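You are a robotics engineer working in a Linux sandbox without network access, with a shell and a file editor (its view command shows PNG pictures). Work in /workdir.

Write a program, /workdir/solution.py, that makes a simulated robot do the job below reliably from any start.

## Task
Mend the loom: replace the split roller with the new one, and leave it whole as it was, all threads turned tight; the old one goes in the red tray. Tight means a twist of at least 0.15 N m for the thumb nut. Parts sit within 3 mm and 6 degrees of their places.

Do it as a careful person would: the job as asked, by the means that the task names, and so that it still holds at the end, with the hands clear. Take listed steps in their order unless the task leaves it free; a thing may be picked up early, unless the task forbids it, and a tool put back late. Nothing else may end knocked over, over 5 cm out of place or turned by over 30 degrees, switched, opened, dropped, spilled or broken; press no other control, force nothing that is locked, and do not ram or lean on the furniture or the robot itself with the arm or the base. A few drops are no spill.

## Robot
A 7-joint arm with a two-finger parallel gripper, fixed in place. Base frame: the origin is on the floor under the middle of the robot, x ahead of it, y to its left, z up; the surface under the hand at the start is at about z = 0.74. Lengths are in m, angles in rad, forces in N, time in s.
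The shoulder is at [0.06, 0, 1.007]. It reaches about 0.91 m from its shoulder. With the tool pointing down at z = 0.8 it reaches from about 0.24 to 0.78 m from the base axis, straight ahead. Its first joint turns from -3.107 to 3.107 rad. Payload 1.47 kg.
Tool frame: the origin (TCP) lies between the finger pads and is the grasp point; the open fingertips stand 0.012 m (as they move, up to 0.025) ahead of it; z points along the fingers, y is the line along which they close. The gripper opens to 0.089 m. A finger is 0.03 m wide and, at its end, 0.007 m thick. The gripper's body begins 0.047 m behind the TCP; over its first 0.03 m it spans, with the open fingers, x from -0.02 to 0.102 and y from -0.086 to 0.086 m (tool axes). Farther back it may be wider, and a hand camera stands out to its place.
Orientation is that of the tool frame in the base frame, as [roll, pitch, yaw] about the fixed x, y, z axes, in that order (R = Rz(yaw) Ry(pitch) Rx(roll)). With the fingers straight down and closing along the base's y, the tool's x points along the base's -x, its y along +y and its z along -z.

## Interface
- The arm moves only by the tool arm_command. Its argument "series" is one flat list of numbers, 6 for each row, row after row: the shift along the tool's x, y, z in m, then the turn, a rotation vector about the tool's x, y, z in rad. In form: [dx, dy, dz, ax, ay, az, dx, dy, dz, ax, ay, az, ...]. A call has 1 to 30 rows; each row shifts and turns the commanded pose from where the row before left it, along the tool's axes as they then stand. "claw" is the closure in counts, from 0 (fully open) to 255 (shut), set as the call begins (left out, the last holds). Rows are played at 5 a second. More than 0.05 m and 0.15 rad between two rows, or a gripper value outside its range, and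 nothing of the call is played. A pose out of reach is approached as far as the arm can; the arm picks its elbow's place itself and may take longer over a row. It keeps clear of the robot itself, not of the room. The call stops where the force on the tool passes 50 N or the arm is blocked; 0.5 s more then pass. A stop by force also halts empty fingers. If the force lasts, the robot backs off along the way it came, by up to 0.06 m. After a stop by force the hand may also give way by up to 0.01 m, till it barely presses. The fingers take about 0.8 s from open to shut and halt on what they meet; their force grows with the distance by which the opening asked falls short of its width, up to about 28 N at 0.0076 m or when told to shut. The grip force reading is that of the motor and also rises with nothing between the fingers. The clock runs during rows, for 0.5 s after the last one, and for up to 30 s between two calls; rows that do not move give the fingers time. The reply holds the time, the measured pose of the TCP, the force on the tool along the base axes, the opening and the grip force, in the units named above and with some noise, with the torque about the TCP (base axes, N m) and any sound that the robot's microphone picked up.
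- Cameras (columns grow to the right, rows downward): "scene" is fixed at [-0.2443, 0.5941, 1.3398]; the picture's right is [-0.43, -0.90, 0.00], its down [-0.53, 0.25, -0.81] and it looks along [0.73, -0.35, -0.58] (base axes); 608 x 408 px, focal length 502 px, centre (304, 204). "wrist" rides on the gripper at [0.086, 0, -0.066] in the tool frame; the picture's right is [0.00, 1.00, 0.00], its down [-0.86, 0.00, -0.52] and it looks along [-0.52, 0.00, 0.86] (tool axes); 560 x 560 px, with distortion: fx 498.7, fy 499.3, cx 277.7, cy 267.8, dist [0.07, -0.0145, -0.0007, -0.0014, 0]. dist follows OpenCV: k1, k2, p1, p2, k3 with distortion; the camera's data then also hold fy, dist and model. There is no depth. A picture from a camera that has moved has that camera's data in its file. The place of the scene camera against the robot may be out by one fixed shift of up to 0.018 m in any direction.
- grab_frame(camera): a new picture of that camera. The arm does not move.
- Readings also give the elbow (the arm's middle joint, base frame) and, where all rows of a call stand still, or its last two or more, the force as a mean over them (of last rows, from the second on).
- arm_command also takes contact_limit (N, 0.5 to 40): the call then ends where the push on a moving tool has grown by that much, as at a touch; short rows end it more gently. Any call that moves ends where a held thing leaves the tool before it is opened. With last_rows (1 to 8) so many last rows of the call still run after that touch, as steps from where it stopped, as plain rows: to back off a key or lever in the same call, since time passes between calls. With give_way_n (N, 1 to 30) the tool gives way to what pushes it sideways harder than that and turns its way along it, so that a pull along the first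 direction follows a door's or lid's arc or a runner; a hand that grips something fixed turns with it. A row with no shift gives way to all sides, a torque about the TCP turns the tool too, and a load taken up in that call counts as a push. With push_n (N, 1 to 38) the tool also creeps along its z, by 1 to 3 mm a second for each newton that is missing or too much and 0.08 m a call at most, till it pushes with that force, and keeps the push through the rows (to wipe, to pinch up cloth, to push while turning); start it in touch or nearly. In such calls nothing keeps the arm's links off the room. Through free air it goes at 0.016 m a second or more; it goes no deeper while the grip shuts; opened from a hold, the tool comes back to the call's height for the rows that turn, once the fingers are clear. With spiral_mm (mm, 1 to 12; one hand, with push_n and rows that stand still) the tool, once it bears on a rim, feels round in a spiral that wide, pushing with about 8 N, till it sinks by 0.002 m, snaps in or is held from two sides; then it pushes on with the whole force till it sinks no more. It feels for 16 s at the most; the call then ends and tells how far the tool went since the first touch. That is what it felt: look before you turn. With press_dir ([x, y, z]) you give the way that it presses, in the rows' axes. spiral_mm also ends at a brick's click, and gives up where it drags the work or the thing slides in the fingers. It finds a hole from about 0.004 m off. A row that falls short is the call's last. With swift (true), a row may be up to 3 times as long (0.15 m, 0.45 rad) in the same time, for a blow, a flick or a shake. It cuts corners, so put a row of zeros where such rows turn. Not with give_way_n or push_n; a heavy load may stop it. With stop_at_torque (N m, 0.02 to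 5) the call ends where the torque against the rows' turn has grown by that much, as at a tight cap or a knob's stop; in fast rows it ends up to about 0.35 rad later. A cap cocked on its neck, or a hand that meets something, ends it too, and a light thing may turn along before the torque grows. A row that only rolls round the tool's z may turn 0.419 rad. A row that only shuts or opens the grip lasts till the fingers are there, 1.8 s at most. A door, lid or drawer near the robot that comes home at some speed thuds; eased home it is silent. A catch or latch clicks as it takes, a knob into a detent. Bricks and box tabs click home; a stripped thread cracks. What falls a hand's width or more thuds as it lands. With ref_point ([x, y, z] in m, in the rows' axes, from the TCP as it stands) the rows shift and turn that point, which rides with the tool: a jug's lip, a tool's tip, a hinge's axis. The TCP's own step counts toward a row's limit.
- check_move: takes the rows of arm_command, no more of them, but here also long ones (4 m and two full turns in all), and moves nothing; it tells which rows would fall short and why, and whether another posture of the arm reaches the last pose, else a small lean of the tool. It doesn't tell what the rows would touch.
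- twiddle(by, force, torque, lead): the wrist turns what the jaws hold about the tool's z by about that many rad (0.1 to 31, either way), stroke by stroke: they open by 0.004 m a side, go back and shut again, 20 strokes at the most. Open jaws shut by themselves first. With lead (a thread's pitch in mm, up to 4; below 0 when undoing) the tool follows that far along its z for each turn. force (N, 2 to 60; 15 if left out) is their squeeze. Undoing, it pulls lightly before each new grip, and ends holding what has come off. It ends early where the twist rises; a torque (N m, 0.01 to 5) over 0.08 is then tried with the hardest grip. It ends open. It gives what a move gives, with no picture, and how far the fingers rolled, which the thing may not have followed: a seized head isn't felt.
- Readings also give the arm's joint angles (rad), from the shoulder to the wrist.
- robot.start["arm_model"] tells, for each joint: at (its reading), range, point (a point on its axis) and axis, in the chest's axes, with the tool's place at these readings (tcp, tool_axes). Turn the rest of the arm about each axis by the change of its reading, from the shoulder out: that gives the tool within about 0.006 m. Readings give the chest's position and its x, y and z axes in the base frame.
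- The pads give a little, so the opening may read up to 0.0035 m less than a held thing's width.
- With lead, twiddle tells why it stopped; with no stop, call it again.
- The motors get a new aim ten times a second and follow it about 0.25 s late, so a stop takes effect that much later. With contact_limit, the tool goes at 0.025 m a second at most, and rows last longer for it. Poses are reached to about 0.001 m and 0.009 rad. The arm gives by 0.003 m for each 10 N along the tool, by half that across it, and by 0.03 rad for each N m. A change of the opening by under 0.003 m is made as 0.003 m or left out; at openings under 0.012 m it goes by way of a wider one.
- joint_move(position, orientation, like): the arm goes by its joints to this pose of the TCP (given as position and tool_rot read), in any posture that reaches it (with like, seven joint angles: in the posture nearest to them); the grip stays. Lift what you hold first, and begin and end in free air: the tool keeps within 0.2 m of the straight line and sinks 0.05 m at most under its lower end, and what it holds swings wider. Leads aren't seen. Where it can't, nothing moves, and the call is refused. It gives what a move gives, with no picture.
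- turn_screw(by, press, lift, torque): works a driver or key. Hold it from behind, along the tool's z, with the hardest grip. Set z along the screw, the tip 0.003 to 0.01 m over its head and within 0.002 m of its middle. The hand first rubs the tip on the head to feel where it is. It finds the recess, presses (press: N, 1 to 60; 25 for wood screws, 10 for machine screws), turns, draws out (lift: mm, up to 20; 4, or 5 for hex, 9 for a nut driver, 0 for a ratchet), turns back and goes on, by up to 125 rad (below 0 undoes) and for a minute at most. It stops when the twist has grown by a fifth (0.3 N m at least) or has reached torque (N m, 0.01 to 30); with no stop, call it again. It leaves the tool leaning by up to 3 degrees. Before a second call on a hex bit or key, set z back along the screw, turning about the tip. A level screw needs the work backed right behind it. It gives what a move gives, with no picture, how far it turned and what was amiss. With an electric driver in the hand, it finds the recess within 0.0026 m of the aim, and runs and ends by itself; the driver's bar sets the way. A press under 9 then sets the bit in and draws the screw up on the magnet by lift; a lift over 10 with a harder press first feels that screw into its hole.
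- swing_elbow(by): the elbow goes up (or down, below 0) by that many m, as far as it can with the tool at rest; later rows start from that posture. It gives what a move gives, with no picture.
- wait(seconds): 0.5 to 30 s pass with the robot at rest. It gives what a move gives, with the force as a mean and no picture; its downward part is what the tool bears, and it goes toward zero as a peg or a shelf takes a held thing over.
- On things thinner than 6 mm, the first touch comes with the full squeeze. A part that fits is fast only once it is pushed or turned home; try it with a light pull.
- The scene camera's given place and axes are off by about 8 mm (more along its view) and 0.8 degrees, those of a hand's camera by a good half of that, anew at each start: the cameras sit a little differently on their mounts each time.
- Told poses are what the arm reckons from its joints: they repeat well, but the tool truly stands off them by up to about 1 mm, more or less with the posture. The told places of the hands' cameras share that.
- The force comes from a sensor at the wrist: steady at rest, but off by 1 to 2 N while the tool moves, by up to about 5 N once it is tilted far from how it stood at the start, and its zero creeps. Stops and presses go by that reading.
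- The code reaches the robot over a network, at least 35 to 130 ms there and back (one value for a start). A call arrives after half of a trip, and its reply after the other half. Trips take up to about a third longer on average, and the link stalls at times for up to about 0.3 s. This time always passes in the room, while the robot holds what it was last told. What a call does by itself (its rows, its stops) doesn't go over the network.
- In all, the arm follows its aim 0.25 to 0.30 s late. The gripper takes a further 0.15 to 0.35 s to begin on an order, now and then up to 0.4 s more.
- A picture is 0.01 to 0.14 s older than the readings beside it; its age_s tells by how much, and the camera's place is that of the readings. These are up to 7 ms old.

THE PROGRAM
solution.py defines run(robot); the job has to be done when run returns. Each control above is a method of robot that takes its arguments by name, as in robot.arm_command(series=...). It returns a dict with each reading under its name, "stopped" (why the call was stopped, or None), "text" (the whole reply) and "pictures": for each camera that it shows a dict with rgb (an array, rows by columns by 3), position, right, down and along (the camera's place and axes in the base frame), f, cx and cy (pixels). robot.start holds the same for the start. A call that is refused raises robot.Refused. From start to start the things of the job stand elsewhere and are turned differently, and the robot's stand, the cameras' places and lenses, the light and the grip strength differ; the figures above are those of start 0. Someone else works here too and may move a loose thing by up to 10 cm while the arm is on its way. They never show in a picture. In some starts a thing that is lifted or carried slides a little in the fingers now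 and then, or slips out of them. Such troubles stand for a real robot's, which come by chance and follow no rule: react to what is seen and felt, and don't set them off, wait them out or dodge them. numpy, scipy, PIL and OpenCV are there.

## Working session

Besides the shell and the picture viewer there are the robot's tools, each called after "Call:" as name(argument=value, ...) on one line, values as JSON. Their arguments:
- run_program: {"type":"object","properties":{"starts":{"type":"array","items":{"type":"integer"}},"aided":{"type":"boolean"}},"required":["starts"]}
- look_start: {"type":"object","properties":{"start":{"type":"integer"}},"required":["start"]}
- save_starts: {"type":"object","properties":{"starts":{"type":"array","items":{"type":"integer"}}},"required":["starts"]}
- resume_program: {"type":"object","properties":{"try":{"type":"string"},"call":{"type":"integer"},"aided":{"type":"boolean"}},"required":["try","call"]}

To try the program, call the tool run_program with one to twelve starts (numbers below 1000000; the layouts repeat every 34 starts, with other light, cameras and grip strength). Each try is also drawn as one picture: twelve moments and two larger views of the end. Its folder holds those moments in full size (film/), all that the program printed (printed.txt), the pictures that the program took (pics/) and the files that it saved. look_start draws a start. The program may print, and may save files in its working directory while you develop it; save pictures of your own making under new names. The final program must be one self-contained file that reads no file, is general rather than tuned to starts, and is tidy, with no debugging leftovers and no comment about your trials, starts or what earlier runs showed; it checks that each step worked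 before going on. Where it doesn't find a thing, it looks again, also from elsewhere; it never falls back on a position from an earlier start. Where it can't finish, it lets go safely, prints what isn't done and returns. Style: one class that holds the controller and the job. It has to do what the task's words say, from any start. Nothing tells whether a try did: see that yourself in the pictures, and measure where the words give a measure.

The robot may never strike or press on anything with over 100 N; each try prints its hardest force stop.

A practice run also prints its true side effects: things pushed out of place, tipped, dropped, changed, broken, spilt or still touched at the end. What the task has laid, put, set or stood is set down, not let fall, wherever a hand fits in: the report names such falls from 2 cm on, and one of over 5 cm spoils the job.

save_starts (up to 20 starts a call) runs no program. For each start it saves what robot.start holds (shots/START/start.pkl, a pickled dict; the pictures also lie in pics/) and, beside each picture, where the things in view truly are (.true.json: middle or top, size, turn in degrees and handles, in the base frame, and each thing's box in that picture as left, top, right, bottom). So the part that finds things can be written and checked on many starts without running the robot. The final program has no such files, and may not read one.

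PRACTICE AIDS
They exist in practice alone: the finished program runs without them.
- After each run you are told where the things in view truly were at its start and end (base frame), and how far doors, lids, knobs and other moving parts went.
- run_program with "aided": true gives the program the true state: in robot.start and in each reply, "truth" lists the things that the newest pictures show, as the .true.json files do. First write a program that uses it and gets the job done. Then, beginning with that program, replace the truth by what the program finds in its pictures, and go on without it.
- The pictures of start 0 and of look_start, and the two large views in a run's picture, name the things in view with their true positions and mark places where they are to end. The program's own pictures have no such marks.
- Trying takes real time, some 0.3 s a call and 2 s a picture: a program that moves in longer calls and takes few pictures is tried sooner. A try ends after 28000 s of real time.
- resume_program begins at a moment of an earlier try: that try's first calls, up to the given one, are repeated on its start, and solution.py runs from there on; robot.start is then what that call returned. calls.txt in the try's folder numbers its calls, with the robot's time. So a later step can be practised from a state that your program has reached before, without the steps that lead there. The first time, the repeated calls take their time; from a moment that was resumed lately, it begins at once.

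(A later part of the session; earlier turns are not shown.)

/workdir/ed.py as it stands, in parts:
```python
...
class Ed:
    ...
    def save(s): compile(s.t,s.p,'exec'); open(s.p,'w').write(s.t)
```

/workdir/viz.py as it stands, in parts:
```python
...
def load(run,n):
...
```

Call:
run_program(starts=[171,172,173,174,175,176], aided=true)

```text
start 171: the program ran to its end; ended at 185 s after 91 calls; force stops 0; side effects: loom nut b1 is still touched; picture: runs/058_start171/film.png
truly, at the start (base frame, m): roller middle [0.399, 0.499, 0.793], turned 45.0 degrees; spring bar middle [0.418, 0.48, 0.823], turned -45.0 degrees; roller middle [0.25, 0.523, 0.766], turned 86.0 degrees; spring bar middle [0.551, 0.347, 0.823], turned -45.0 degrees; thumb nut middle [0.379, 0.441, 0.834], turned -45.0 degrees; thumb nut middle [0.457, 0.519, 0.834], turned -45.0 degrees; thumb nut middle [0.512, 0.308, 0.834], turned -45.0 degrees; thumb nut middle [0.59, 0.386, 0.834], turned -45.0 degrees; split roller middle [0.569, 0.329, 0.793], turned 45.0 degrees; scrap tray top [0.679, 0.212, 0.756], turned -45.0 degrees; loom frame middle [0.484, 0.414, 0.793], turned -45.0 degrees; green project board middle [0.474, 0.375, 0.748], turned -45.0 degrees; red tray middle [0.679, 0.212, 0.763], turned -45.0 degrees; leaflet middle [0.688, 0.619, 0.873], turned -58.0 degrees
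truly, at the end (base frame, m): roller middle [0.399, 0.499, 0.793], turned 45.0 degrees; spring bar middle [0.418, 0.48, 0.823], turned -45.0 degrees; roller middle [0.252, 0.522, 0.766], turned 86.0 degrees; spring bar middle [0.551, 0.347, 0.823], turned -45.0 degrees; thumb nut middle [0.379, 0.441, 0.834], turned -45.0 degrees; thumb nut middle [0.457, 0.519, 0.834], turned -45.0 degrees; thumb nut middle [0.512, 0.308, 0.84], turned -171.0 degrees; split roller middle [0.569, 0.329, 0.793], turned 45.0 degrees; scrap tray top [0.679, 0.212, 0.756], turned -45.0 degrees; green project board middle [0.474, 0.375, 0.748], turned -45.0 degrees; loom frame middle [0.485, 0.413, 0.793], turned -45.0 degrees; red tray middle [0.679, 0.212, 0.763], turned -45.0 degrees; leaflet middle [0.688, 0.619, 0.873], turned -58.0 degrees
Traceback (most recent call last):
  File "solution.py", line 1633, in run
    try: d.mend()
         ~~~~~~^^
  File "solution.py", line 1539, in mend
    self.persist(action, *parts)
    ~~~~~~~~~~~~^^^^^^^^^^^^^^^^
  File "solution.py", line 1625, in persist
    return LoomMender.persist(s, action, *parts)
           ~~~~~~~~~~~~~~~~~~^^^^^^^^^^^^^^^^^^^
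  File "solution.py", line 1513, in persist
    return action(*parts)
  File "solution.py", line 1414, in take_off
    self.unscrew(part)
    ~~~~~~~~~~~~^^^^^^
  File "solution.py", line 1613, in f
    try: r = getattr(LoomMender, name)(s, *a, **k)
             ~~~~~~~~~~~~~~~~~~~~~~~~~^^^^^^^^^^^^
  File "solution.py", line 1340, in unscrew
    if self.lift_off(nut):
       ~~~~~~~~~~~~~^^^^^
  File "solution.py", line 1647, in _lift_off
    return LoomMender.lift_off(s, nut)
           ~~~~~~~~~~~~~~~~~~~^^^^^^^^
  File "solution.py", line 1325, in lift_off
    if self.rise(nut) < (THREAD_TURNS - 0.1) * LEAD or self.held_by_thread():
       ~~~~~~~~~^^^^^
  File "solution.py", line 1267, in rise
    return nut.seat[2, 3] - nut.home[2, 3]
           ~~~~~~~~^^^^^^
TypeError: 'NoneType' object is not subscriptable

start 172: the program ran to its end; ended at 183 s after 90 calls; force stops 0; side effects: loom nut b1 is still touched; picture: runs/058_start172/film.png
truly, at the start (base frame, m): roller middle [0.4, 0.569, 0.793], turned 45.0 degrees; spring bar middle [0.418, 0.551, 0.823], turned -45.0 degrees; roller middle [0.284, 0.597, 0.766], turned 4.0 degrees; spring bar middle [0.551, 0.418, 0.823], turned -45.0 degrees; thumb nut middle [0.379, 0.512, 0.834], turned -45.0 degrees; thumb nut middle [0.457, 0.59, 0.834], turned -45.0 degrees; thumb nut middle [0.512, 0.379, 0.834], turned -45.0 degrees; thumb nut middle [0.59, 0.457, 0.834], turned -45.0 degrees; split roller middle [0.569, 0.4, 0.793], turned 45.0 degrees; scrap tray top [0.679, 0.283, 0.756], turned -45.0 degrees; red tray middle [0.679, 0.283, 0.763], turned -45.0 degrees
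truly, at the end (base frame, m): roller middle [0.4, 0.569, 0.793], turned 45.0 degrees; spring bar middle [0.418, 0.55, 0.823], turned -45.0 degrees; roller middle [0.284, 0.595, 0.766], turned 4.0 degrees; spring bar middle [0.551, 0.417, 0.823], turned -45.0 degrees; thumb nut middle [0.379, 0.511, 0.834], turned -45.0 degrees; thumb nut middle [0.457, 0.589, 0.834], turned -45.0 degrees; thumb nut middle [0.512, 0.378, 0.84], turned -178.0 degrees; thumb nut middle [0.59, 0.456, 0.834], turned -45.0 degrees; split roller middle [0.569, 0.399, 0.793], turned 45.0 degrees; green project board middle [0.474, 0.445, 0.748], turned -45.0 degrees; loom frame middle [0.485, 0.484, 0.793], turned -45.0 degrees; red tray middle [0.679, 0.283, 0.763], turned -45.0 degrees; leaflet middle [0.738, 0.65, 0.873], turned -54.0 degrees
Traceback (most recent call last):
  File "solution.py", line 1633, in run
    try: d.mend()
         ~~~~~~^^
  File "solution.py", line 1539, in mend
    self.persist(action, *parts)
    ~~~~~~~~~~~~^^^^^^^^^^^^^^^^
  File "solution.py", line 1625, in persist
    return LoomMender.persist(s, action, *parts)
           ~~~~~~~~~~~~~~~~~~^^^^^^^^^^^^^^^^^^^
  File "solution.py", line 1513, in persist
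    return action(*parts)
  File "solution.py", line 1414, in take_off
    self.unscrew(part)
    ~~~~~~~~~~~~^^^^^^
  File "solution.py", line 1613, in f
    try: r = getattr(LoomMender, name)(s, *a, **k)
             ~~~~~~~~~~~~~~~~~~~~~~~~~^^^^^^^^^^^^
  File "solution.py", line 1340, in unscrew
    if self.lift_off(nut):
       ~~~~~~~~~~~~~^^^^^
  File "solution.py", line 1647, in _lift_off
    return LoomMender.lift_off(s, nut)
           ~~~~~~~~~~~~~~~~~~~^^^^^^^^
  File "solution.py", line 1325, in lift_off
    if self.rise(nut) < (THREAD_TURNS - 0.1) * LEAD or self.held_by_thread():
       ~~~~~~~~~^^^^^
  File "solution.py", line 1267, in rise
    return nut.seat[2, 3] - nut.home[2, 3]
           ~~~~~~~~^^^^^^
TypeError: 'NoneType' object is not subscriptable

start 173: the program ran to its end; ended at 170 s after 80 calls; force stops 0; side effects: loom nut b1 is still touched; picture: runs/058_start173/film.png
truly, at the start (base frame, m): roller middle [0.399, 0.428, 0.793], turned 45.0 degrees; spring bar middle [0.418, 0.409, 0.823], turned -45.0 degrees; roller middle [0.258, 0.411, 0.766], turned 155.0 degrees; spring bar middle [0.551, 0.276, 0.823], turned -45.0 degrees; thumb nut middle [0.379, 0.371, 0.834], turned -45.0 degrees; thumb nut middle [0.457, 0.448, 0.834], turned -45.0 degrees; thumb nut middle [0.512, 0.238, 0.834], turned -45.0 degrees; thumb nut middle [0.59, 0.315, 0.834], turned -45.0 degrees; split roller middle [0.569, 0.258, 0.793], turned 45.0 degrees; scrap tray top [0.679, 0.141, 0.756], turned -45.0 degrees; loom frame middle [0.484, 0.343, 0.793], turned -45.0 degrees; green project board middle [0.474, 0.304, 0.748], turned -45.0 degrees
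truly, at the end (base frame, m): roller middle [0.399, 0.428, 0.793], turned 45.0 degrees; spring bar middle [0.418, 0.409, 0.823], turned -45.0 degrees; roller middle [0.258, 0.411, 0.766], turned 155.0 degrees; spring bar middle [0.551, 0.276, 0.823], turned -45.0 degrees; thumb nut middle [0.379, 0.37, 0.834], turned -45.0 degrees; thumb nut middle [0.457, 0.448, 0.834], turned -45.0 degrees; thumb nut middle [0.512, 0.237, 0.84], turned -41.0 degrees; thumb nut middle [0.59, 0.315, 0.834], turned -45.0 degrees; split roller middle [0.569, 0.258, 0.793], turned 45.0 degrees; scrap tray top [0.679, 0.141, 0.756], turned -45.0 degrees; green project board middle [0.474, 0.304, 0.748], turned -45.0 degrees; loom frame middle [0.484, 0.343, 0.793], turned -45.0 degrees; red tray middle [0.679, 0.141, 0.763], turned -45.0 degrees; leaflet middle [0.708, 0.51, 0.873], turned -39.0 degrees
Traceback (most recent call last):
  File "solution.py", line 1633, in run
    try: d.mend()
         ~~~~~~^^
  File "solution.py", line 1539, in mend
    self.persist(action, *parts)
    ~~~~~~~~~~~~^^^^^^^^^^^^^^^^
  File "solution.py", line 1625, in persist
    return LoomMender.persist(s, action, *parts)
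           ~~~~~~~~~~~~~~~~~~^^^^^^^^^^^^^^^^^^^
  File "solution.py", line 1513, in persist
    return action(*parts)
  File "solution.py", line 1414, in take_off
    self.unscrew(part)
    ~~~~~~~~~~~~^^^^^^
  File "solution.py", line 1613, in f
    try: r = getattr(LoomMender, name)(s, *a, **k)
             ~~~~~~~~~~~~~~~~~~~~~~~~~^^^^^^^^^^^^
  File "solution.py", line 1340, in unscrew
    if self.lift_off(nut):
       ~~~~~~~~~~~~~^^^^^
  File "solution.py", line 1647, in _lift_off
    return LoomMender.lift_off(s, nut)
           ~~~~~~~~~~~~~~~~~~~^^^^^^^^
  File "solution.py", line 1325, in lift_off
    if self.rise(nut) < (THREAD_TURNS - 0.1) * LEAD or self.held_by_thread():
       ~~~~~~~~~^^^^^
  File "solution.py", line 1267, in rise
    return nut.seat[2, 3] - nut.home[2, 3]
           ~~~~~~~~^^^^^^
TypeError: 'NoneType' object is not subscriptable

start 174: the program ran to its end; ended at 31 s after 34 calls; force stops 0; side effects: none; picture: runs/058_start174/film.png
truly, at the start (base frame, m): roller middle [0.435, 0.463, 0.793], turned 45.0 degrees; spring bar middle [0.453, 0.445, 0.823], turned -45.0 degrees; roller middle [0.386, 0.552, 0.766], turned 92.0 degrees; spring bar middle [0.586, 0.312, 0.823], turned -45.0 degrees; thumb nut middle [0.414, 0.406, 0.834], turned -45.0 degrees; thumb nut middle [0.492, 0.484, 0.834], turned -45.0 degrees; thumb nut middle [0.547, 0.273, 0.834], turned -45.0 degrees; thumb nut middle [0.625, 0.351, 0.834], turned -45.0 degrees; split roller middle [0.605, 0.293, 0.793], turned 45.0 degrees; scrap tray top [0.714, 0.177, 0.756], turned -45.0 degrees; loom frame middle [0.52, 0.378, 0.793], turned -45.0 degrees; green project board middle [0.509, 0.339, 0.748], turned -45.0 degrees
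truly, at the end (base frame, m): roller middle [0.435, 0.463, 0.793], turned 45.0 degrees; spring bar middle [0.453, 0.445, 0.823], turned -45.0 degrees; roller middle [0.386, 0.552, 0.766], turned 92.0 degrees; spring bar middle [0.586, 0.312, 0.823], turned -45.0 degrees; thumb nut middle [0.414, 0.406, 0.834], turned -45.0 degrees; thumb nut middle [0.492, 0.484, 0.834], turned -45.0 degrees; thumb nut middle [0.547, 0.273, 0.834], turned -45.0 degrees; thumb nut middle [0.625, 0.351, 0.834], turned -45.0 degrees; split roller middle [0.605, 0.293, 0.793], turned 45.0 degrees; scrap tray top [0.714, 0.177, 0.756], turned -45.0 degrees
Trying again: the arm did not arrive: out of reach.
Trying again: the arm did not arrive: out of reach.
Trying again: the arm did not arrive: out of reach.
Trying again: the arm did not arrive: out of reach.
Trying again: the arm did not arrive: out of reach.
Trying again: the arm did not arrive: out of reach.
Trying again: the arm did not arrive: out of reach.
Trying again: the arm did not arrive: out of reach.
Trying again: the arm did not arrive: out of reach.
Trying again: the arm did not arrive: out of reach.
Stopped: the arm did not arrive: out of reach. Not done: find the loom and its parts; mend the loom.

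start 175: the program ran to its end; ended at 183 s after 91 calls; force stops 0; side effects: loom nut b1 is still touched; picture: runs/058_start175/film.png
truly, at the start (base frame, m): roller middle [0.364, 0.463, 0.793], turned 45.0 degrees; spring bar middle [0.383, 0.445, 0.823], turned -45.0 degrees; roller middle [0.304, 0.602, 0.766], turned -1.0 degrees; spring bar middle [0.515, 0.312, 0.823], turned -45.0 degrees; thumb nut middle [0.344, 0.406, 0.834], turned -45.0 degrees; thumb nut middle [0.421, 0.484, 0.834], turned -45.0 degrees; thumb nut middle [0.477, 0.273, 0.834], turned -45.0 degrees; thumb nut middle [0.554, 0.351, 0.834], turned -45.0 degrees; split roller middle [0.534, 0.294, 0.793], turned 45.0 degrees; scrap tray top [0.643, 0.177, 0.756], turned -45.0 degrees; red tray middle [0.643, 0.177, 0.763], turned -45.0 degrees
truly, at the end (base frame, m): roller middle [0.364, 0.463, 0.793], turned 45.0 degrees; spring bar middle [0.382, 0.444, 0.823], turned -45.0 degrees; roller middle [0.304, 0.602, 0.766], turned -1.0 degrees; spring bar middle [0.515, 0.311, 0.823], turned -45.0 degrees; thumb nut middle [0.343, 0.406, 0.834], turned -45.0 degrees; thumb nut middle [0.421, 0.483, 0.834], turned -45.0 degrees; thumb nut middle [0.476, 0.272, 0.84], turned -171.0 degrees; split roller middle [0.533, 0.293, 0.793], turned 45.0 degrees; scrap tray top [0.643, 0.177, 0.756], turned -45.0 degrees; green project board middle [0.438, 0.339, 0.748], turned -45.0 degrees; loom frame middle [0.449, 0.378, 0.793], turned -45.0 degrees; red tray middle [0.643, 0.177, 0.763], turned -45.0 degrees; leaflet middle [0.672, 0.566, 0.873], turned -49.0 degrees
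Traceback (most recent call last):
  File "solution.py", line 1633, in run
    try: d.mend()
         ~~~~~~^^
  File "solution.py", line 1539, in mend
    self.persist(action, *parts)
    ~~~~~~~~~~~~^^^^^^^^^^^^^^^^
  File "solution.py", line 1625, in persist
    return LoomMender.persist(s, action, *parts)
           ~~~~~~~~~~~~~~~~~~^^^^^^^^^^^^^^^^^^^
  File "solution.py", line 1513, in persist
    return action(*parts)
  File "solution.py", line 1414, in take_off
    self.unscrew(part)
    ~~~~~~~~~~~~^^^^^^
  File "solution.py", line 1613, in f
    try: r = getattr(LoomMender, name)(s, *a, **k)
             ~~~~~~~~~~~~~~~~~~~~~~~~~^^^^^^^^^^^^
  File "solution.py", line 1340, in unscrew
    if self.lift_off(nut):
       ~~~~~~~~~~~~~^^^^^
  File "solution.py", line 1647, in _lift_off
    return LoomMender.lift_off(s, nut)
           ~~~~~~~~~~~~~~~~~~~^^^^^^^^
  File "solution.py", line 1325, in lift_off
    if self.rise(nut) < (THREAD_TURNS - 0.1) * LEAD or self.held_by_thread():
       ~~~~~~~~~^^^^^
  File "solution.py", line 1267, in rise
    return nut.seat[2, 3] - nut.home[2, 3]
           ~~~~~~~~^^^^^^
TypeError: 'NoneType' object is not subscriptable

start 176: the program ran to its end; ended at 181 s after 90 calls; force stops 0; side effects: loom nut b1 is still touched; picture: runs/058_start176/film.png
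truly, at the start (base frame, m): roller middle [0.435, 0.534, 0.793], turned 45.0 degrees; spring bar middle [0.453, 0.515, 0.823], turned -45.0 degrees; roller middle [0.284, 0.622, 0.766], turned 23.0 degrees; spring bar middle [0.586, 0.383, 0.823], turned -45.0 degrees; thumb nut middle [0.414, 0.477, 0.834], turned -45.0 degrees; thumb nut middle [0.492, 0.554, 0.834], turned -45.0 degrees; thumb nut middle [0.547, 0.344, 0.834], turned -45.0 degrees; thumb nut middle [0.625, 0.421, 0.834], turned -45.0 degrees; split roller middle [0.605, 0.364, 0.793], turned 45.0 degrees; scrap tray top [0.714, 0.247, 0.756], turned -45.0 degrees; red tray middle [0.714, 0.247, 0.763], turned -45.0 degrees; green project board middle [0.509, 0.41, 0.748], turned -45.0 degrees
truly, at the end (base frame, m): roller middle [0.435, 0.534, 0.793], turned 45.0 degrees; spring bar middle [0.453, 0.516, 0.823], turned -45.0 degrees; roller middle [0.285, 0.62, 0.766], turned 23.0 degrees; spring bar middle [0.586, 0.383, 0.823], turned -45.0 degrees; thumb nut middle [0.415, 0.477, 0.834], turned -45.0 degrees; thumb nut middle [0.492, 0.555, 0.834], turned -45.0 degrees; thumb nut middle [0.548, 0.344, 0.84], turned -169.0 degrees; thumb nut middle [0.625, 0.422, 0.834], turned -45.0 degrees; split roller middle [0.605, 0.365, 0.793], turned 45.0 degrees; scrap tray top [0.714, 0.248, 0.756], turned -45.0 degrees; green project board middle [0.509, 0.41, 0.748], turned -45.0 degrees; loom frame middle [0.52, 0.449, 0.793], turned -45.0 degrees; red tray middle [0.714, 0.248, 0.763], turned -45.0 degrees; leaflet middle [0.786, 0.615, 0.873], turned -39.0 degrees
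Traceback (most recent call last):
  File "solution.py", line 1633, in run
    try: d.mend()
         ~~~~~~^^
  File "solution.py", line 1539, in mend
    self.persist(action, *parts)
    ~~~~~~~~~~~~^^^^^^^^^^^^^^^^
  File "solution.py", line 1625, in persist
    return LoomMender.persist(s, action, *parts)
           ~~~~~~~~~~~~~~~~~~^^^^^^^^^^^^^^^^^^^
  File "solution.py", line 1513, in persist
    return action(*parts)
  File "solution.py", line 1414, in take_off
    self.unscrew(part)
    ~~~~~~~~~~~~^^^^^^
  File "solution.py", line 1613, in f
    try: r = getattr(LoomMender, name)(s, *a, **k)
             ~~~~~~~~~~~~~~~~~~~~~~~~~^^^^^^^^^^^^
  File "solution.py", line 1340, in unscrew
    if self.lift_off(nut):
       ~~~~~~~~~~~~~^^^^^
  File "solution.py", line 1647, in _lift_off
    return LoomMender.lift_off(s, nut)
           ~~~~~~~~~~~~~~~~~~~^^^^^^^^
  File "solution.py", line 1325, in lift_off
    if self.rise(nut) < (THREAD_TURNS - 0.1) * LEAD or self.held_by_thread():
       ~~~~~~~~~^^^^^
  File "solution.py", line 1267, in rise
    return nut.seat[2, 3] - nut.home[2, 3]
           ~~~~~~~~^^^^^^
TypeError: 'NoneType' object is not subscriptable
```

```bash
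cd /workdir; cut -c1-220 runs/058_start174/log.txt | head -50; ls runs/058_start174/pics
```

```text
[0 0s] STEP 1 survey
[0 0s]  > survey
[1 2s]       . 7  [ 183.8  207.2 1185.2] F [0.0, 0.1, 0.5] T 0.0 w 0.0888 q7 -2.056  
[3 4s]       . 7  [ 183.3  108.  1334.7] F [0.4, -0.1, -0.3] T -0.01 w 0.0888 q7 -2.201  
[5 6s]       . 7  [ 160.4   58.4 1407.5] F [0.3, 0.0, -0.1] T 0.0 w 0.0888 q7 -2.463  ['out of reach, approached as far as the arm can: row 4 (row 4']
[5 6s]  ! survey the arm did not arrive: out of reach
[5 6s]  > stand_clear
[6 7s]       . 2  [ 125.9   38.2 1407.8] F [0.1, 0.3, -0.3] T 0.0 w 0.0888 q7 -2.307  
[7 8s]       . 1  [ 126.2   38.3 1407.6] F [0.08, 0.2, -0.22] T 0.0 w 0.0888 q7 -2.309  
[7 8s]  > survey
[8 9s]       . 6  [ 126.    38.1 1408.8] F [-0.1, -0.2, 0.1] T 0.0 w 0.0888 q7 -2.334  ['out of reach, approached as far as the arm can: row 1 (row 1']
[8 9s]  ! survey the arm did not arrive: out of reach
[8 9s]  > stand_clear
[9 10s]       . 1  [ 126.4   38.2 1408.7] F [-0.02, 0.03, -0.07] T 0.01 w 0.0888 q7 -2.335  
[10 10s]       . 1  [ 126.4   38.1 1408.7] F [-0.01, 0.01, -0.1] T 0.0 w 0.0888 q7 -2.335  
[10 10s]  > survey
[11 11s]       . 6  [ 126.3   38.1 1408.7] F [0.2, 0.1, -0.1] T 0.0 w 0.0888 q7 -2.384  ['out of reach, approached as far as the arm can: row 1 (row 1']
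[11 11s]  ! survey the arm did not arrive: out of reach
[11 11s]  > stand_clear
[12 12s]       . 1  [ 126.3   38.1 1408.8] F [0.08, 0.06, -0.01] T 0.01 w 0.0888 q7 -2.384  
[13 13s]       . 1  [ 126.3   38.1 1408.8] F [0.06, 0.03, 0.0] T 0.0 w 0.0888 q7 -2.384  
[13 13s]  > survey
[14 14s]       . 6  [ 125.6   36.8 1408.9] F [0.7, 0.0, -0.1] T 0.0 w 0.0888 q7 -2.424  ['out of reach, approached as far as the arm can: row 1 (row 1']
[14 14s]  ! survey the arm did not arrive: out of reach
[14 14s]  > stand_clear
[15 15s]       . 1  [ 125.7   37.  1408.8] F [0.47, 0.19, -0.08] T -0.01 w 0.0888 q7 -2.423  
[16 16s]       . 1  [ 125.7   37.  1408.8] F [0.45, 0.2, -0.09] T 0.0 w 0.0888 q7 -2.423  
[16 16s]  > survey
[17 16s]       . 6  [ 125.7   37.  1408.8] F [0.5, 0.1, 0.0] T 0.0 w 0.0888 q7 -2.423  ['out of reach, approached as far as the arm can: row 1 (row 1']
[17 16s]  ! survey the arm did not arrive: out of reach
[17 16s]  > stand_clear
[18 17s]       . 1  [ 125.7   37.  1408.8] F [0.48, 0.18, -0.09] T -0.01 w 0.0888 q7 -2.423  
[19 18s]       . 1  [ 125.7   37.  1408.8] F [0.47, 0.15, -0.08] T -0.01 w 0.0888 q7 -2.423  
[19 18s]  > survey
[20 19s]       . 6  [ 125.7   37.  1408.8] F [0.5, 0.1, 0.0] T -0.01 w 0.0888 q7 -2.423  ['out of reach, approached as far as the arm can: row 1 (row 1']
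[20 19s]  ! survey the arm did not arrive: out of reach
[20 19s]  > stand_clear
[21 20s]       . 1  [ 125.7   37.  1408.8] F [0.47, 0.14, -0.06] T 0.0 w 0.0888 q7 -2.423  
[22 21s]       . 1  [ 125.7   37.  1408.8] F [0.49, 0.15, -0.09] T -0.01 w 0.0888 q7 -2.423  
[22 21s]  > survey
[23 22s]       . 6  [ 125.7   37.  1408.8] F [0.4, 0.2, -0.2] T 0.0 w 0.0888 q7 -2.423  ['out of reach, approached as far as the arm can: row 1 (row 1']
[23 22s]  ! survey the arm did not arrive: out of reach
[23 22s]  > stand_clear
[24 22s]       . 1  [ 125.7   37.  1408.8] F [0.45, 0.17, -0.08] T 0.0 w 0.0888 q7 -2.423  
[25 23s]       . 1  [ 125.7   37.  1408.8] F [0.49, 0.14, -0.07] T -0.01 w 0.0888 q7 -2.423  
[25 23s]  > survey
[26 24s]       . 6  [ 125.7   37.  1408.8] F [0.3, 0.2, 0.0] T -0.01 w 0.0888 q7 -2.423  ['out of reach, approached as far as the arm can: row 1 (row 1']
[26 24s]  ! survey the arm did not arrive: out of reach
[26 24s]  > stand_clear
[27 25s]       . 1  [ 125.7   37.  1408.8] F [0.48, 0.13, -0.03] T 0.0 w 0.0888 q7 -2.423  
000_scene.json
000_scene.png
000_wrist.json
000_wrist.png
002_scene.json
002_scene.png
004_scene.json
004_scene.png
```

View /workdir/runs/058_start174/film.png

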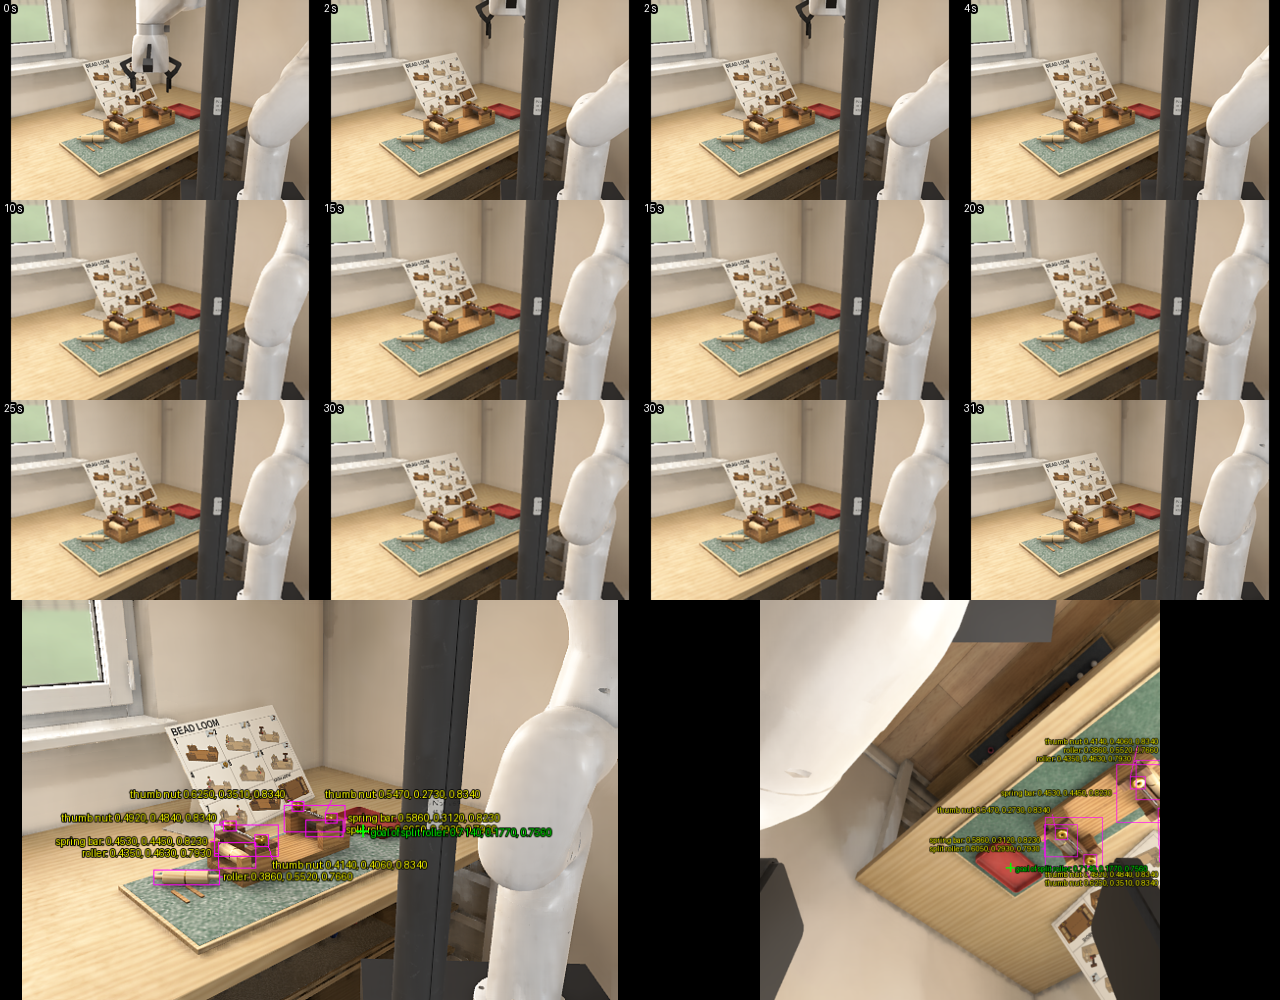

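```bash
cd /workdir; ls shots | wc -l; ls shots | sort -n | tr '\n' ' '; cat > t23.py <<'E'
import cv2,numpy as np,json
from PIL import Image
f='runs/058_start174/pics/000_scene'
d=json.load(open(f+'.json')); print(d); raw=np.array(Image.open(f+'.png').convert('RGB'))
rgb = cv2.GaussianBlur(raw.astype(np.float32), (0, 0), 1.2)
green = np.log(rgb + 8) @ [-0.65, 1, -0.35] * (rgb.max(2) < 235)
print(np.percentile(green,[50,97]))
mask = (green > np.percentile(green, [50, 97]).mean()).astype(np.uint8)
mask = cv2.morphologyEx(mask, cv2.MORPH_OPEN, np.ones((3, 3)))
_, labels, stats, _ = cv2.connectedComponentsWithStats(mask)
areas = np.r_[0, stats[1:, cv2.CC_STAT_AREA]]
keep=areas[labels] > 0.08 * areas.max()
o=raw.copy(); o[mask>0]=(0,0,255); o[keep]=(255,0,255)
Image.fromarray(np.hstack([raw,o])).save('o.png')
E
python t23.py
```

```text
34
0 1 2 3 4 5 6 7 8 9 10 11 12 13 14 15 16 17 18 19 20 21 22 23 24 25 26 27 28 29 30 31 32 33 {'position': [-0.6021, 0.24, 1.2588], 'right': [0.0377, -0.9993, 0.0], 'down': [-0.3053, -0.0115, -0.9522], 'along': [0.9515, 0.0359, -0.3055], 'f': 560.5, 'cx': 304.0, 'cy': 204.0, 'age_s': 0.046}
[0.         0.10050882]
```

View /workdir/o.png

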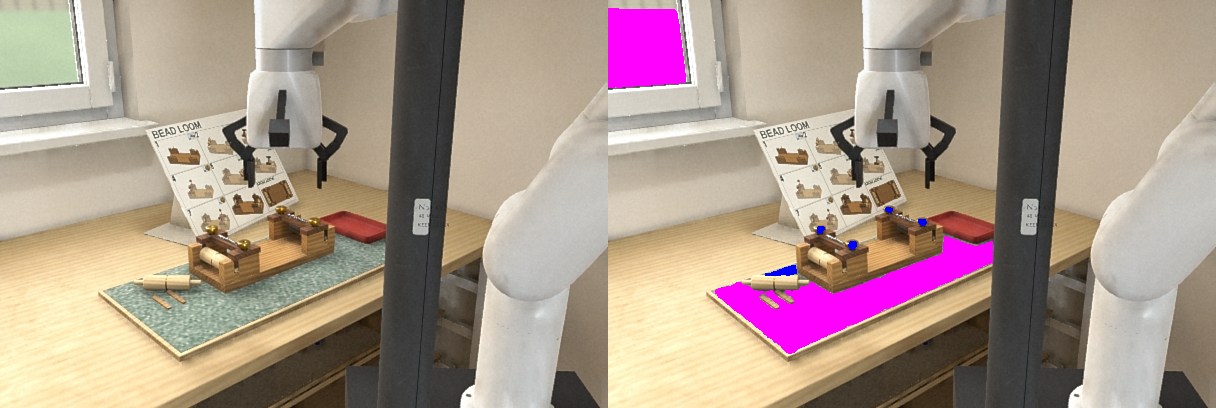

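Call:
save_starts(starts=[174,1000,1001,1002,1003,1004,1005,1006,1007,1008,1009,1010,1011,1012,1013,1014,1015,1016,1017,1018])

```text
shots/174: start.pkl, pics/000_scene.true.json, pics/000_wrist.true.json
shots/1000: start.pkl, pics/000_scene.true.json, pics/000_wrist.true.json
shots/1001: start.pkl, pics/000_scene.true.json, pics/000_wrist.true.json
shots/1002: start.pkl, pics/000_scene.true.json, pics/000_wrist.true.json
shots/1003: start.pkl, pics/000_scene.true.json, pics/000_wrist.true.json
shots/1004: start.pkl, pics/000_scene.true.json, pics/000_wrist.true.json
shots/1005: start.pkl, pics/000_scene.true.json, pics/000_wrist.true.json
shots/1006: start.pkl, pics/000_scene.true.json, pics/000_wrist.true.json
shots/1007: start.pkl, pics/000_scene.true.json, pics/000_wrist.true.json
shots/1008: start.pkl, pics/000_scene.true.json, pics/000_wrist.true.json
shots/1009: start.pkl, pics/000_scene.true.json, pics/000_wrist.true.json
shots/1010: start.pkl, pics/000_scene.true.json, pics/000_wrist.true.json
shots/1011: start.pkl, pics/000_scene.true.json, pics/000_wrist.true.json
shots/1012: start.pkl, pics/000_scene.true.json, pics/000_wrist.true.json
shots/1013: start.pkl, pics/000_scene.true.json, pics/000_wrist.true.json
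shots/1014: start.pkl, pics/000_scene.true.json, pics/000_wrist.true.json
shots/1015: start.pkl, pics/000_scene.true.json, pics/000_wrist.true.json
shots/1016: start.pkl, pics/000_scene.true.json, pics/000_wrist.true.json
shots/1017: start.pkl, pics/000_scene.true.json, pics/000_wrist.true.json
shots/1018: start.pkl, pics/000_scene.true.json, pics/000_wrist.true.json
```

Call:
save_starts(starts=[1019,1020,1021,1022,1023,1024,1025,1026,1027,1028,1029,1030,1031,1032,1033,1034,1035,1036,1037,1038])

```text
shots/1019: start.pkl, pics/000_scene.true.json, pics/000_wrist.true.json
shots/1020: start.pkl, pics/000_scene.true.json, pics/000_wrist.true.json
shots/1021: start.pkl, pics/000_scene.true.json, pics/000_wrist.true.json
shots/1022: start.pkl, pics/000_scene.true.json, pics/000_wrist.true.json
shots/1023: start.pkl, pics/000_scene.true.json, pics/000_wrist.true.json
shots/1024: start.pkl, pics/000_scene.true.json, pics/000_wrist.true.json
shots/1025: start.pkl, pics/000_scene.true.json, pics/000_wrist.true.json
shots/1026: start.pkl, pics/000_scene.true.json, pics/000_wrist.true.json
shots/1027: start.pkl, pics/000_scene.true.json, pics/000_wrist.true.json
shots/1028: start.pkl, pics/000_scene.true.json, pics/000_wrist.true.json
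shots/1029: start.pkl, pics/000_scene.true.json, pics/000_wrist.true.json
shots/1030: start.pkl, pics/000_scene.true.json, pics/000_wrist.true.json
shots/1031: start.pkl, pics/000_scene.true.json, pics/000_wrist.true.json
shots/1032: start.pkl, pics/000_scene.true.json, pics/000_wrist.true.json
shots/1033: start.pkl, pics/000_scene.true.json, pics/000_wrist.true.json
shots/1034: start.pkl, pics/000_scene.true.json, pics/000_wrist.true.json
shots/1035: start.pkl, pics/000_scene.true.json, pics/000_wrist.true.json
shots/1036: start.pkl, pics/000_scene.true.json, pics/000_wrist.true.json
shots/1037: start.pkl, pics/000_scene.true.json, pics/000_wrist.true.json
shots/1038: start.pkl, pics/000_scene.true.json, pics/000_wrist.true.json
```

Call:
save_starts(starts=[1039,1040,1041,1042,1043,1044,1045,1046,1047,1048,1049,1050,1051,1052,1053,1054,1055,1056,1057,1058])

```text
shots/1039: start.pkl, pics/000_scene.true.json, pics/000_wrist.true.json
shots/1040: start.pkl, pics/000_scene.true.json, pics/000_wrist.true.json
shots/1041: start.pkl, pics/000_scene.true.json, pics/000_wrist.true.json
shots/1042: start.pkl, pics/000_scene.true.json, pics/000_wrist.true.json
shots/1043: start.pkl, pics/000_scene.true.json, pics/000_wrist.true.json
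shots/1044: start.pkl, pics/000_scene.true.json, pics/000_wrist.true.json
shots/1045: start.pkl, pics/000_scene.true.json, pics/000_wrist.true.json
shots/1046: start.pkl, pics/000_scene.true.json, pics/000_wrist.true.json
shots/1047: start.pkl, pics/000_scene.true.json, pics/000_wrist.true.json
shots/1048: start.pkl, pics/000_scene.true.json, pics/000_wrist.true.json
shots/1049: start.pkl, pics/000_scene.true.json, pics/000_wrist.true.json
shots/1050: start.pkl, pics/000_scene.true.json, pics/000_wrist.true.json
shots/1051: start.pkl, pics/000_scene.true.json, pics/000_wrist.true.json
shots/1052: start.pkl, pics/000_scene.true.json, pics/000_wrist.true.json
shots/1053: start.pkl, pics/000_scene.true.json, pics/000_wrist.true.json
shots/1054: start.pkl, pics/000_scene.true.json, pics/000_wrist.true.json
shots/1055: start.pkl, pics/000_scene.true.json, pics/000_wrist.true.json
shots/1056: start.pkl, pics/000_scene.true.json, pics/000_wrist.true.json
shots/1057: start.pkl, pics/000_scene.true.json, pics/000_wrist.true.json
shots/1058: start.pkl, pics/000_scene.true.json, pics/000_wrist.true.json
```

Call:
save_starts(starts=[1059,1060,1061,1062,1063,1064,1065,1066,1067,1068,1069,1070,1071,1072,1073,1074,1075,1076,1077,1078])

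```text
shots/1059: start.pkl, pics/000_scene.true.json, pics/000_wrist.true.json
shots/1060: start.pkl, pics/000_scene.true.json, pics/000_wrist.true.json
shots/1061: start.pkl, pics/000_scene.true.json, pics/000_wrist.true.json
shots/1062: start.pkl, pics/000_scene.true.json, pics/000_wrist.true.json
shots/1063: start.pkl, pics/000_scene.true.json, pics/000_wrist.true.json
shots/1064: start.pkl, pics/000_scene.true.json, pics/000_wrist.true.json
shots/1065: start.pkl, pics/000_scene.true.json, pics/000_wrist.true.json
shots/1066: start.pkl, pics/000_scene.true.json, pics/000_wrist.true.json
shots/1067: start.pkl, pics/000_scene.true.json, pics/000_wrist.true.json
shots/1068: start.pkl, pics/000_scene.true.json, pics/000_wrist.true.json
shots/1069: start.pkl, pics/000_scene.true.json, pics/000_wrist.true.json
shots/1070: start.pkl, pics/000_scene.true.json, pics/000_wrist.true.json
shots/1071: start.pkl, pics/000_scene.true.json, pics/000_wrist.true.json
shots/1072: start.pkl, pics/000_scene.true.json, pics/000_wrist.true.json
shots/1073: start.pkl, pics/000_scene.true.json, pics/000_wrist.true.json
shots/1074: start.pkl, pics/000_scene.true.json, pics/000_wrist.true.json
shots/1075: start.pkl, pics/000_scene.true.json, pics/000_wrist.true.json
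shots/1076: start.pkl, pics/000_scene.true.json, pics/000_wrist.true.json
shots/1077: start.pkl, pics/000_scene.true.json, pics/000_wrist.true.json
shots/1078: start.pkl, pics/000_scene.true.json, pics/000_wrist.true.json
```

Call:
save_starts(starts=[1079,1080,1081,1082,1083,1084,1085,1086,1087,1088,1089,1090,1091,1092,1093,1094,1095,1096,1097,1098])

```text
shots/1079: start.pkl, pics/000_scene.true.json, pics/000_wrist.true.json
shots/1080: start.pkl, pics/000_scene.true.json, pics/000_wrist.true.json
shots/1081: start.pkl, pics/000_scene.true.json, pics/000_wrist.true.json
shots/1082: start.pkl, pics/000_scene.true.json, pics/000_wrist.true.json
shots/1083: start.pkl, pics/000_scene.true.json, pics/000_wrist.true.json
shots/1084: start.pkl, pics/000_scene.true.json, pics/000_wrist.true.json
shots/1085: start.pkl, pics/000_scene.true.json, pics/000_wrist.true.json
shots/1086: start.pkl, pics/000_scene.true.json, pics/000_wrist.true.json
shots/1087: start.pkl, pics/000_scene.true.json, pics/000_wrist.true.json
shots/1088: start.pkl, pics/000_scene.true.json, pics/000_wrist.true.json
shots/1089: start.pkl, pics/000_scene.true.json, pics/000_wrist.true.json
shots/1090: start.pkl, pics/000_scene.true.json, pics/000_wrist.true.json
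shots/1091: start.pkl, pics/000_scene.true.json, pics/000_wrist.true.json
shots/1092: start.pkl, pics/000_scene.true.json, pics/000_wrist.true.json
shots/1093: start.pkl, pics/000_scene.true.json, pics/000_wrist.true.json
shots/1094: start.pkl, pics/000_scene.true.json, pics/000_wrist.true.json
shots/1095: start.pkl, pics/000_scene.true.json, pics/000_wrist.true.json
shots/1096: start.pkl, pics/000_scene.true.json, pics/000_wrist.true.json
shots/1097: start.pkl, pics/000_scene.true.json, pics/000_wrist.true.json
shots/1098: start.pkl, pics/000_scene.true.json, pics/000_wrist.true.json
```

Call:
save_starts(starts=[1099,1100,1101,1102,1103,1104,1105,1106,1107,1108,1109,1110,1111,1112,1113,1114,1115,1116,1117,1118])

```text
shots/1099: start.pkl, pics/000_scene.true.json, pics/000_wrist.true.json
shots/1100: start.pkl, pics/000_scene.true.json, pics/000_wrist.true.json
shots/1101: start.pkl, pics/000_scene.true.json, pics/000_wrist.true.json
shots/1102: start.pkl, pics/000_scene.true.json, pics/000_wrist.true.json
shots/1103: start.pkl, pics/000_scene.true.json, pics/000_wrist.true.json
shots/1104: start.pkl, pics/000_scene.true.json, pics/000_wrist.true.json
shots/1105: start.pkl, pics/000_scene.true.json, pics/000_wrist.true.json
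shots/1106: start.pkl, pics/000_scene.true.json, pics/000_wrist.true.json
shots/1107: start.pkl, pics/000_scene.true.json, pics/000_wrist.true.json
shots/1108: start.pkl, pics/000_scene.true.json, pics/000_wrist.true.json
shots/1109: start.pkl, pics/000_scene.true.json, pics/000_wrist.true.json
shots/1110: start.pkl, pics/000_scene.true.json, pics/000_wrist.true.json
shots/1111: start.pkl, pics/000_scene.true.json, pics/000_wrist.true.json
shots/1112: start.pkl, pics/000_scene.true.json, pics/000_wrist.true.json
shots/1113: start.pkl, pics/000_scene.true.json, pics/000_wrist.true.json
shots/1114: start.pkl, pics/000_scene.true.json, pics/000_wrist.true.json
shots/1115: start.pkl, pics/000_scene.true.json, pics/000_wrist.true.json
shots/1116: start.pkl, pics/000_scene.true.json, pics/000_wrist.true.json
shots/1117: start.pkl, pics/000_scene.true.json, pics/000_wrist.true.json
shots/1118: start.pkl, pics/000_scene.true.json, pics/000_wrist.true.json
```

Call:
save_starts(starts=[1119,1120,1121,1122,1123,1124,1125,1126,1127,1128,1129,1130,1131,1132,1133,1134,1135,1136,1137,1138])

```text
shots/1119: start.pkl, pics/000_scene.true.json, pics/000_wrist.true.json
shots/1120: start.pkl, pics/000_scene.true.json, pics/000_wrist.true.json
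shots/1121: start.pkl, pics/000_scene.true.json, pics/000_wrist.true.json
shots/1122: start.pkl, pics/000_scene.true.json, pics/000_wrist.true.json
shots/1123: start.pkl, pics/000_scene.true.json, pics/000_wrist.true.json
shots/1124: start.pkl, pics/000_scene.true.json, pics/000_wrist.true.json
shots/1125: start.pkl, pics/000_scene.true.json, pics/000_wrist.true.json
shots/1126: start.pkl, pics/000_scene.true.json, pics/000_wrist.true.json
shots/1127: start.pkl, pics/000_scene.true.json, pics/000_wrist.true.json
shots/1128: start.pkl, pics/000_scene.true.json, pics/000_wrist.true.json
shots/1129: start.pkl, pics/000_scene.true.json, pics/000_wrist.true.json
shots/1130: start.pkl, pics/000_scene.true.json, pics/000_wrist.true.json
shots/1131: start.pkl, pics/000_scene.true.json, pics/000_wrist.true.json
shots/1132: start.pkl, pics/000_scene.true.json, pics/000_wrist.true.json
shots/1133: start.pkl, pics/000_scene.true.json, pics/000_wrist.true.json
shots/1134: start.pkl, pics/000_scene.true.json, pics/000_wrist.true.json
shots/1135: start.pkl, pics/000_scene.true.json, pics/000_wrist.true.json
shots/1136: start.pkl, pics/000_scene.true.json, pics/000_wrist.true.json
shots/1137: start.pkl, pics/000_scene.true.json, pics/000_wrist.true.json
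shots/1138: start.pkl, pics/000_scene.true.json, pics/000_wrist.true.json
```

Call:
save_starts(starts=[1139,1140,1141,1142,1143,1144,1145,1146,1147,1148,1149,1150,1151,1152,1153,1154,1155,1156,1157,1158])

```text
shots/1139: start.pkl, pics/000_scene.true.json, pics/000_wrist.true.json
shots/1140: start.pkl, pics/000_scene.true.json, pics/000_wrist.true.json
shots/1141: start.pkl, pics/000_scene.true.json, pics/000_wrist.true.json
shots/1142: start.pkl, pics/000_scene.true.json, pics/000_wrist.true.json
shots/1143: start.pkl, pics/000_scene.true.json, pics/000_wrist.true.json
shots/1144: start.pkl, pics/000_scene.true.json, pics/000_wrist.true.json
shots/1145: start.pkl, pics/000_scene.true.json, pics/000_wrist.true.json
shots/1146: start.pkl, pics/000_scene.true.json, pics/000_wrist.true.json
shots/1147: start.pkl, pics/000_scene.true.json, pics/000_wrist.true.json
shots/1148: start.pkl, pics/000_scene.true.json, pics/000_wrist.true.json
shots/1149: start.pkl, pics/000_scene.true.json, pics/000_wrist.true.json
shots/1150: start.pkl, pics/000_scene.true.json, pics/000_wrist.true.json
shots/1151: start.pkl, pics/000_scene.true.json, pics/000_wrist.true.json
shots/1152: start.pkl, pics/000_scene.true.json, pics/000_wrist.true.json
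shots/1153: start.pkl, pics/000_scene.true.json, pics/000_wrist.true.json
shots/1154: start.pkl, pics/000_scene.true.json, pics/000_wrist.true.json
shots/1155: start.pkl, pics/000_scene.true.json, pics/000_wrist.true.json
shots/1156: start.pkl, pics/000_scene.true.json, pics/000_wrist.true.json
shots/1157: start.pkl, pics/000_scene.true.json, pics/000_wrist.true.json
shots/1158: start.pkl, pics/000_scene.true.json, pics/000_wrist.true.json
```

```bash
cd /workdir; ls shots | wc -l; python - <<'E'
import json,pickle
print(open('shots/174/pics/000_scene.true.json').read()[:700])
s=pickle.load(open('shots/174/start.pkl','rb')); print(s.keys()); print(s['pictures']['scene'].keys(), s['position'], s['tool_rot'])
E
```

```text
194
{"time_s": 0.0, "things": [{"name": "roller", "centre": [0.435, 0.463, 0.793], "size": [0.128, 0.028, 0.028], "yaw": 45.0, "tilt": 0, "foot_top_z": [0.779, 0.807], "box": [200, 247, 238, 273]}, {"name": "spring bar", "centre": [0.453, 0.445, 0.823], "size": [0.064, 0.132, 0.018], "yaw": -45.0, "tilt": 0, "foot_top_z": [0.814, 0.832], "box": [196, 229, 261, 261]}, {"name": "roller", "centre": [0.386, 0.552, 0.766], "size": [0.128, 0.028, 0.028], "yaw": 92.0, "tilt": 0, "foot_top_z": [0.752, 0.78], "box": [134, 275, 201, 290]}, {"name": "spring bar", "centre": [0.586, 0.312, 0.823], "size": [0.064, 0.132, 0.018], "yaw": -45.0, "tilt": 0, "foot_top_z": [0.814, 0.832], "box": [267, 209, 329, 236
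dict_keys(['stopped', 'text', 'time_s', 'position', 'tool_rot', 'wrist_force', 'ft_torque', 'grip_width', 'grasp_force', 'joint angles', 'elbow', 'chest position', 'chest axes', 'pictures', 'arm_model'])
dict_keys(['position', 'right', 'down', 'along', 'f', 'cx', 'cy', 'age_s', 'rgb']) [0.1836, 0.3079, 1.0347] [-3.142, 0.0, -3.142]
```

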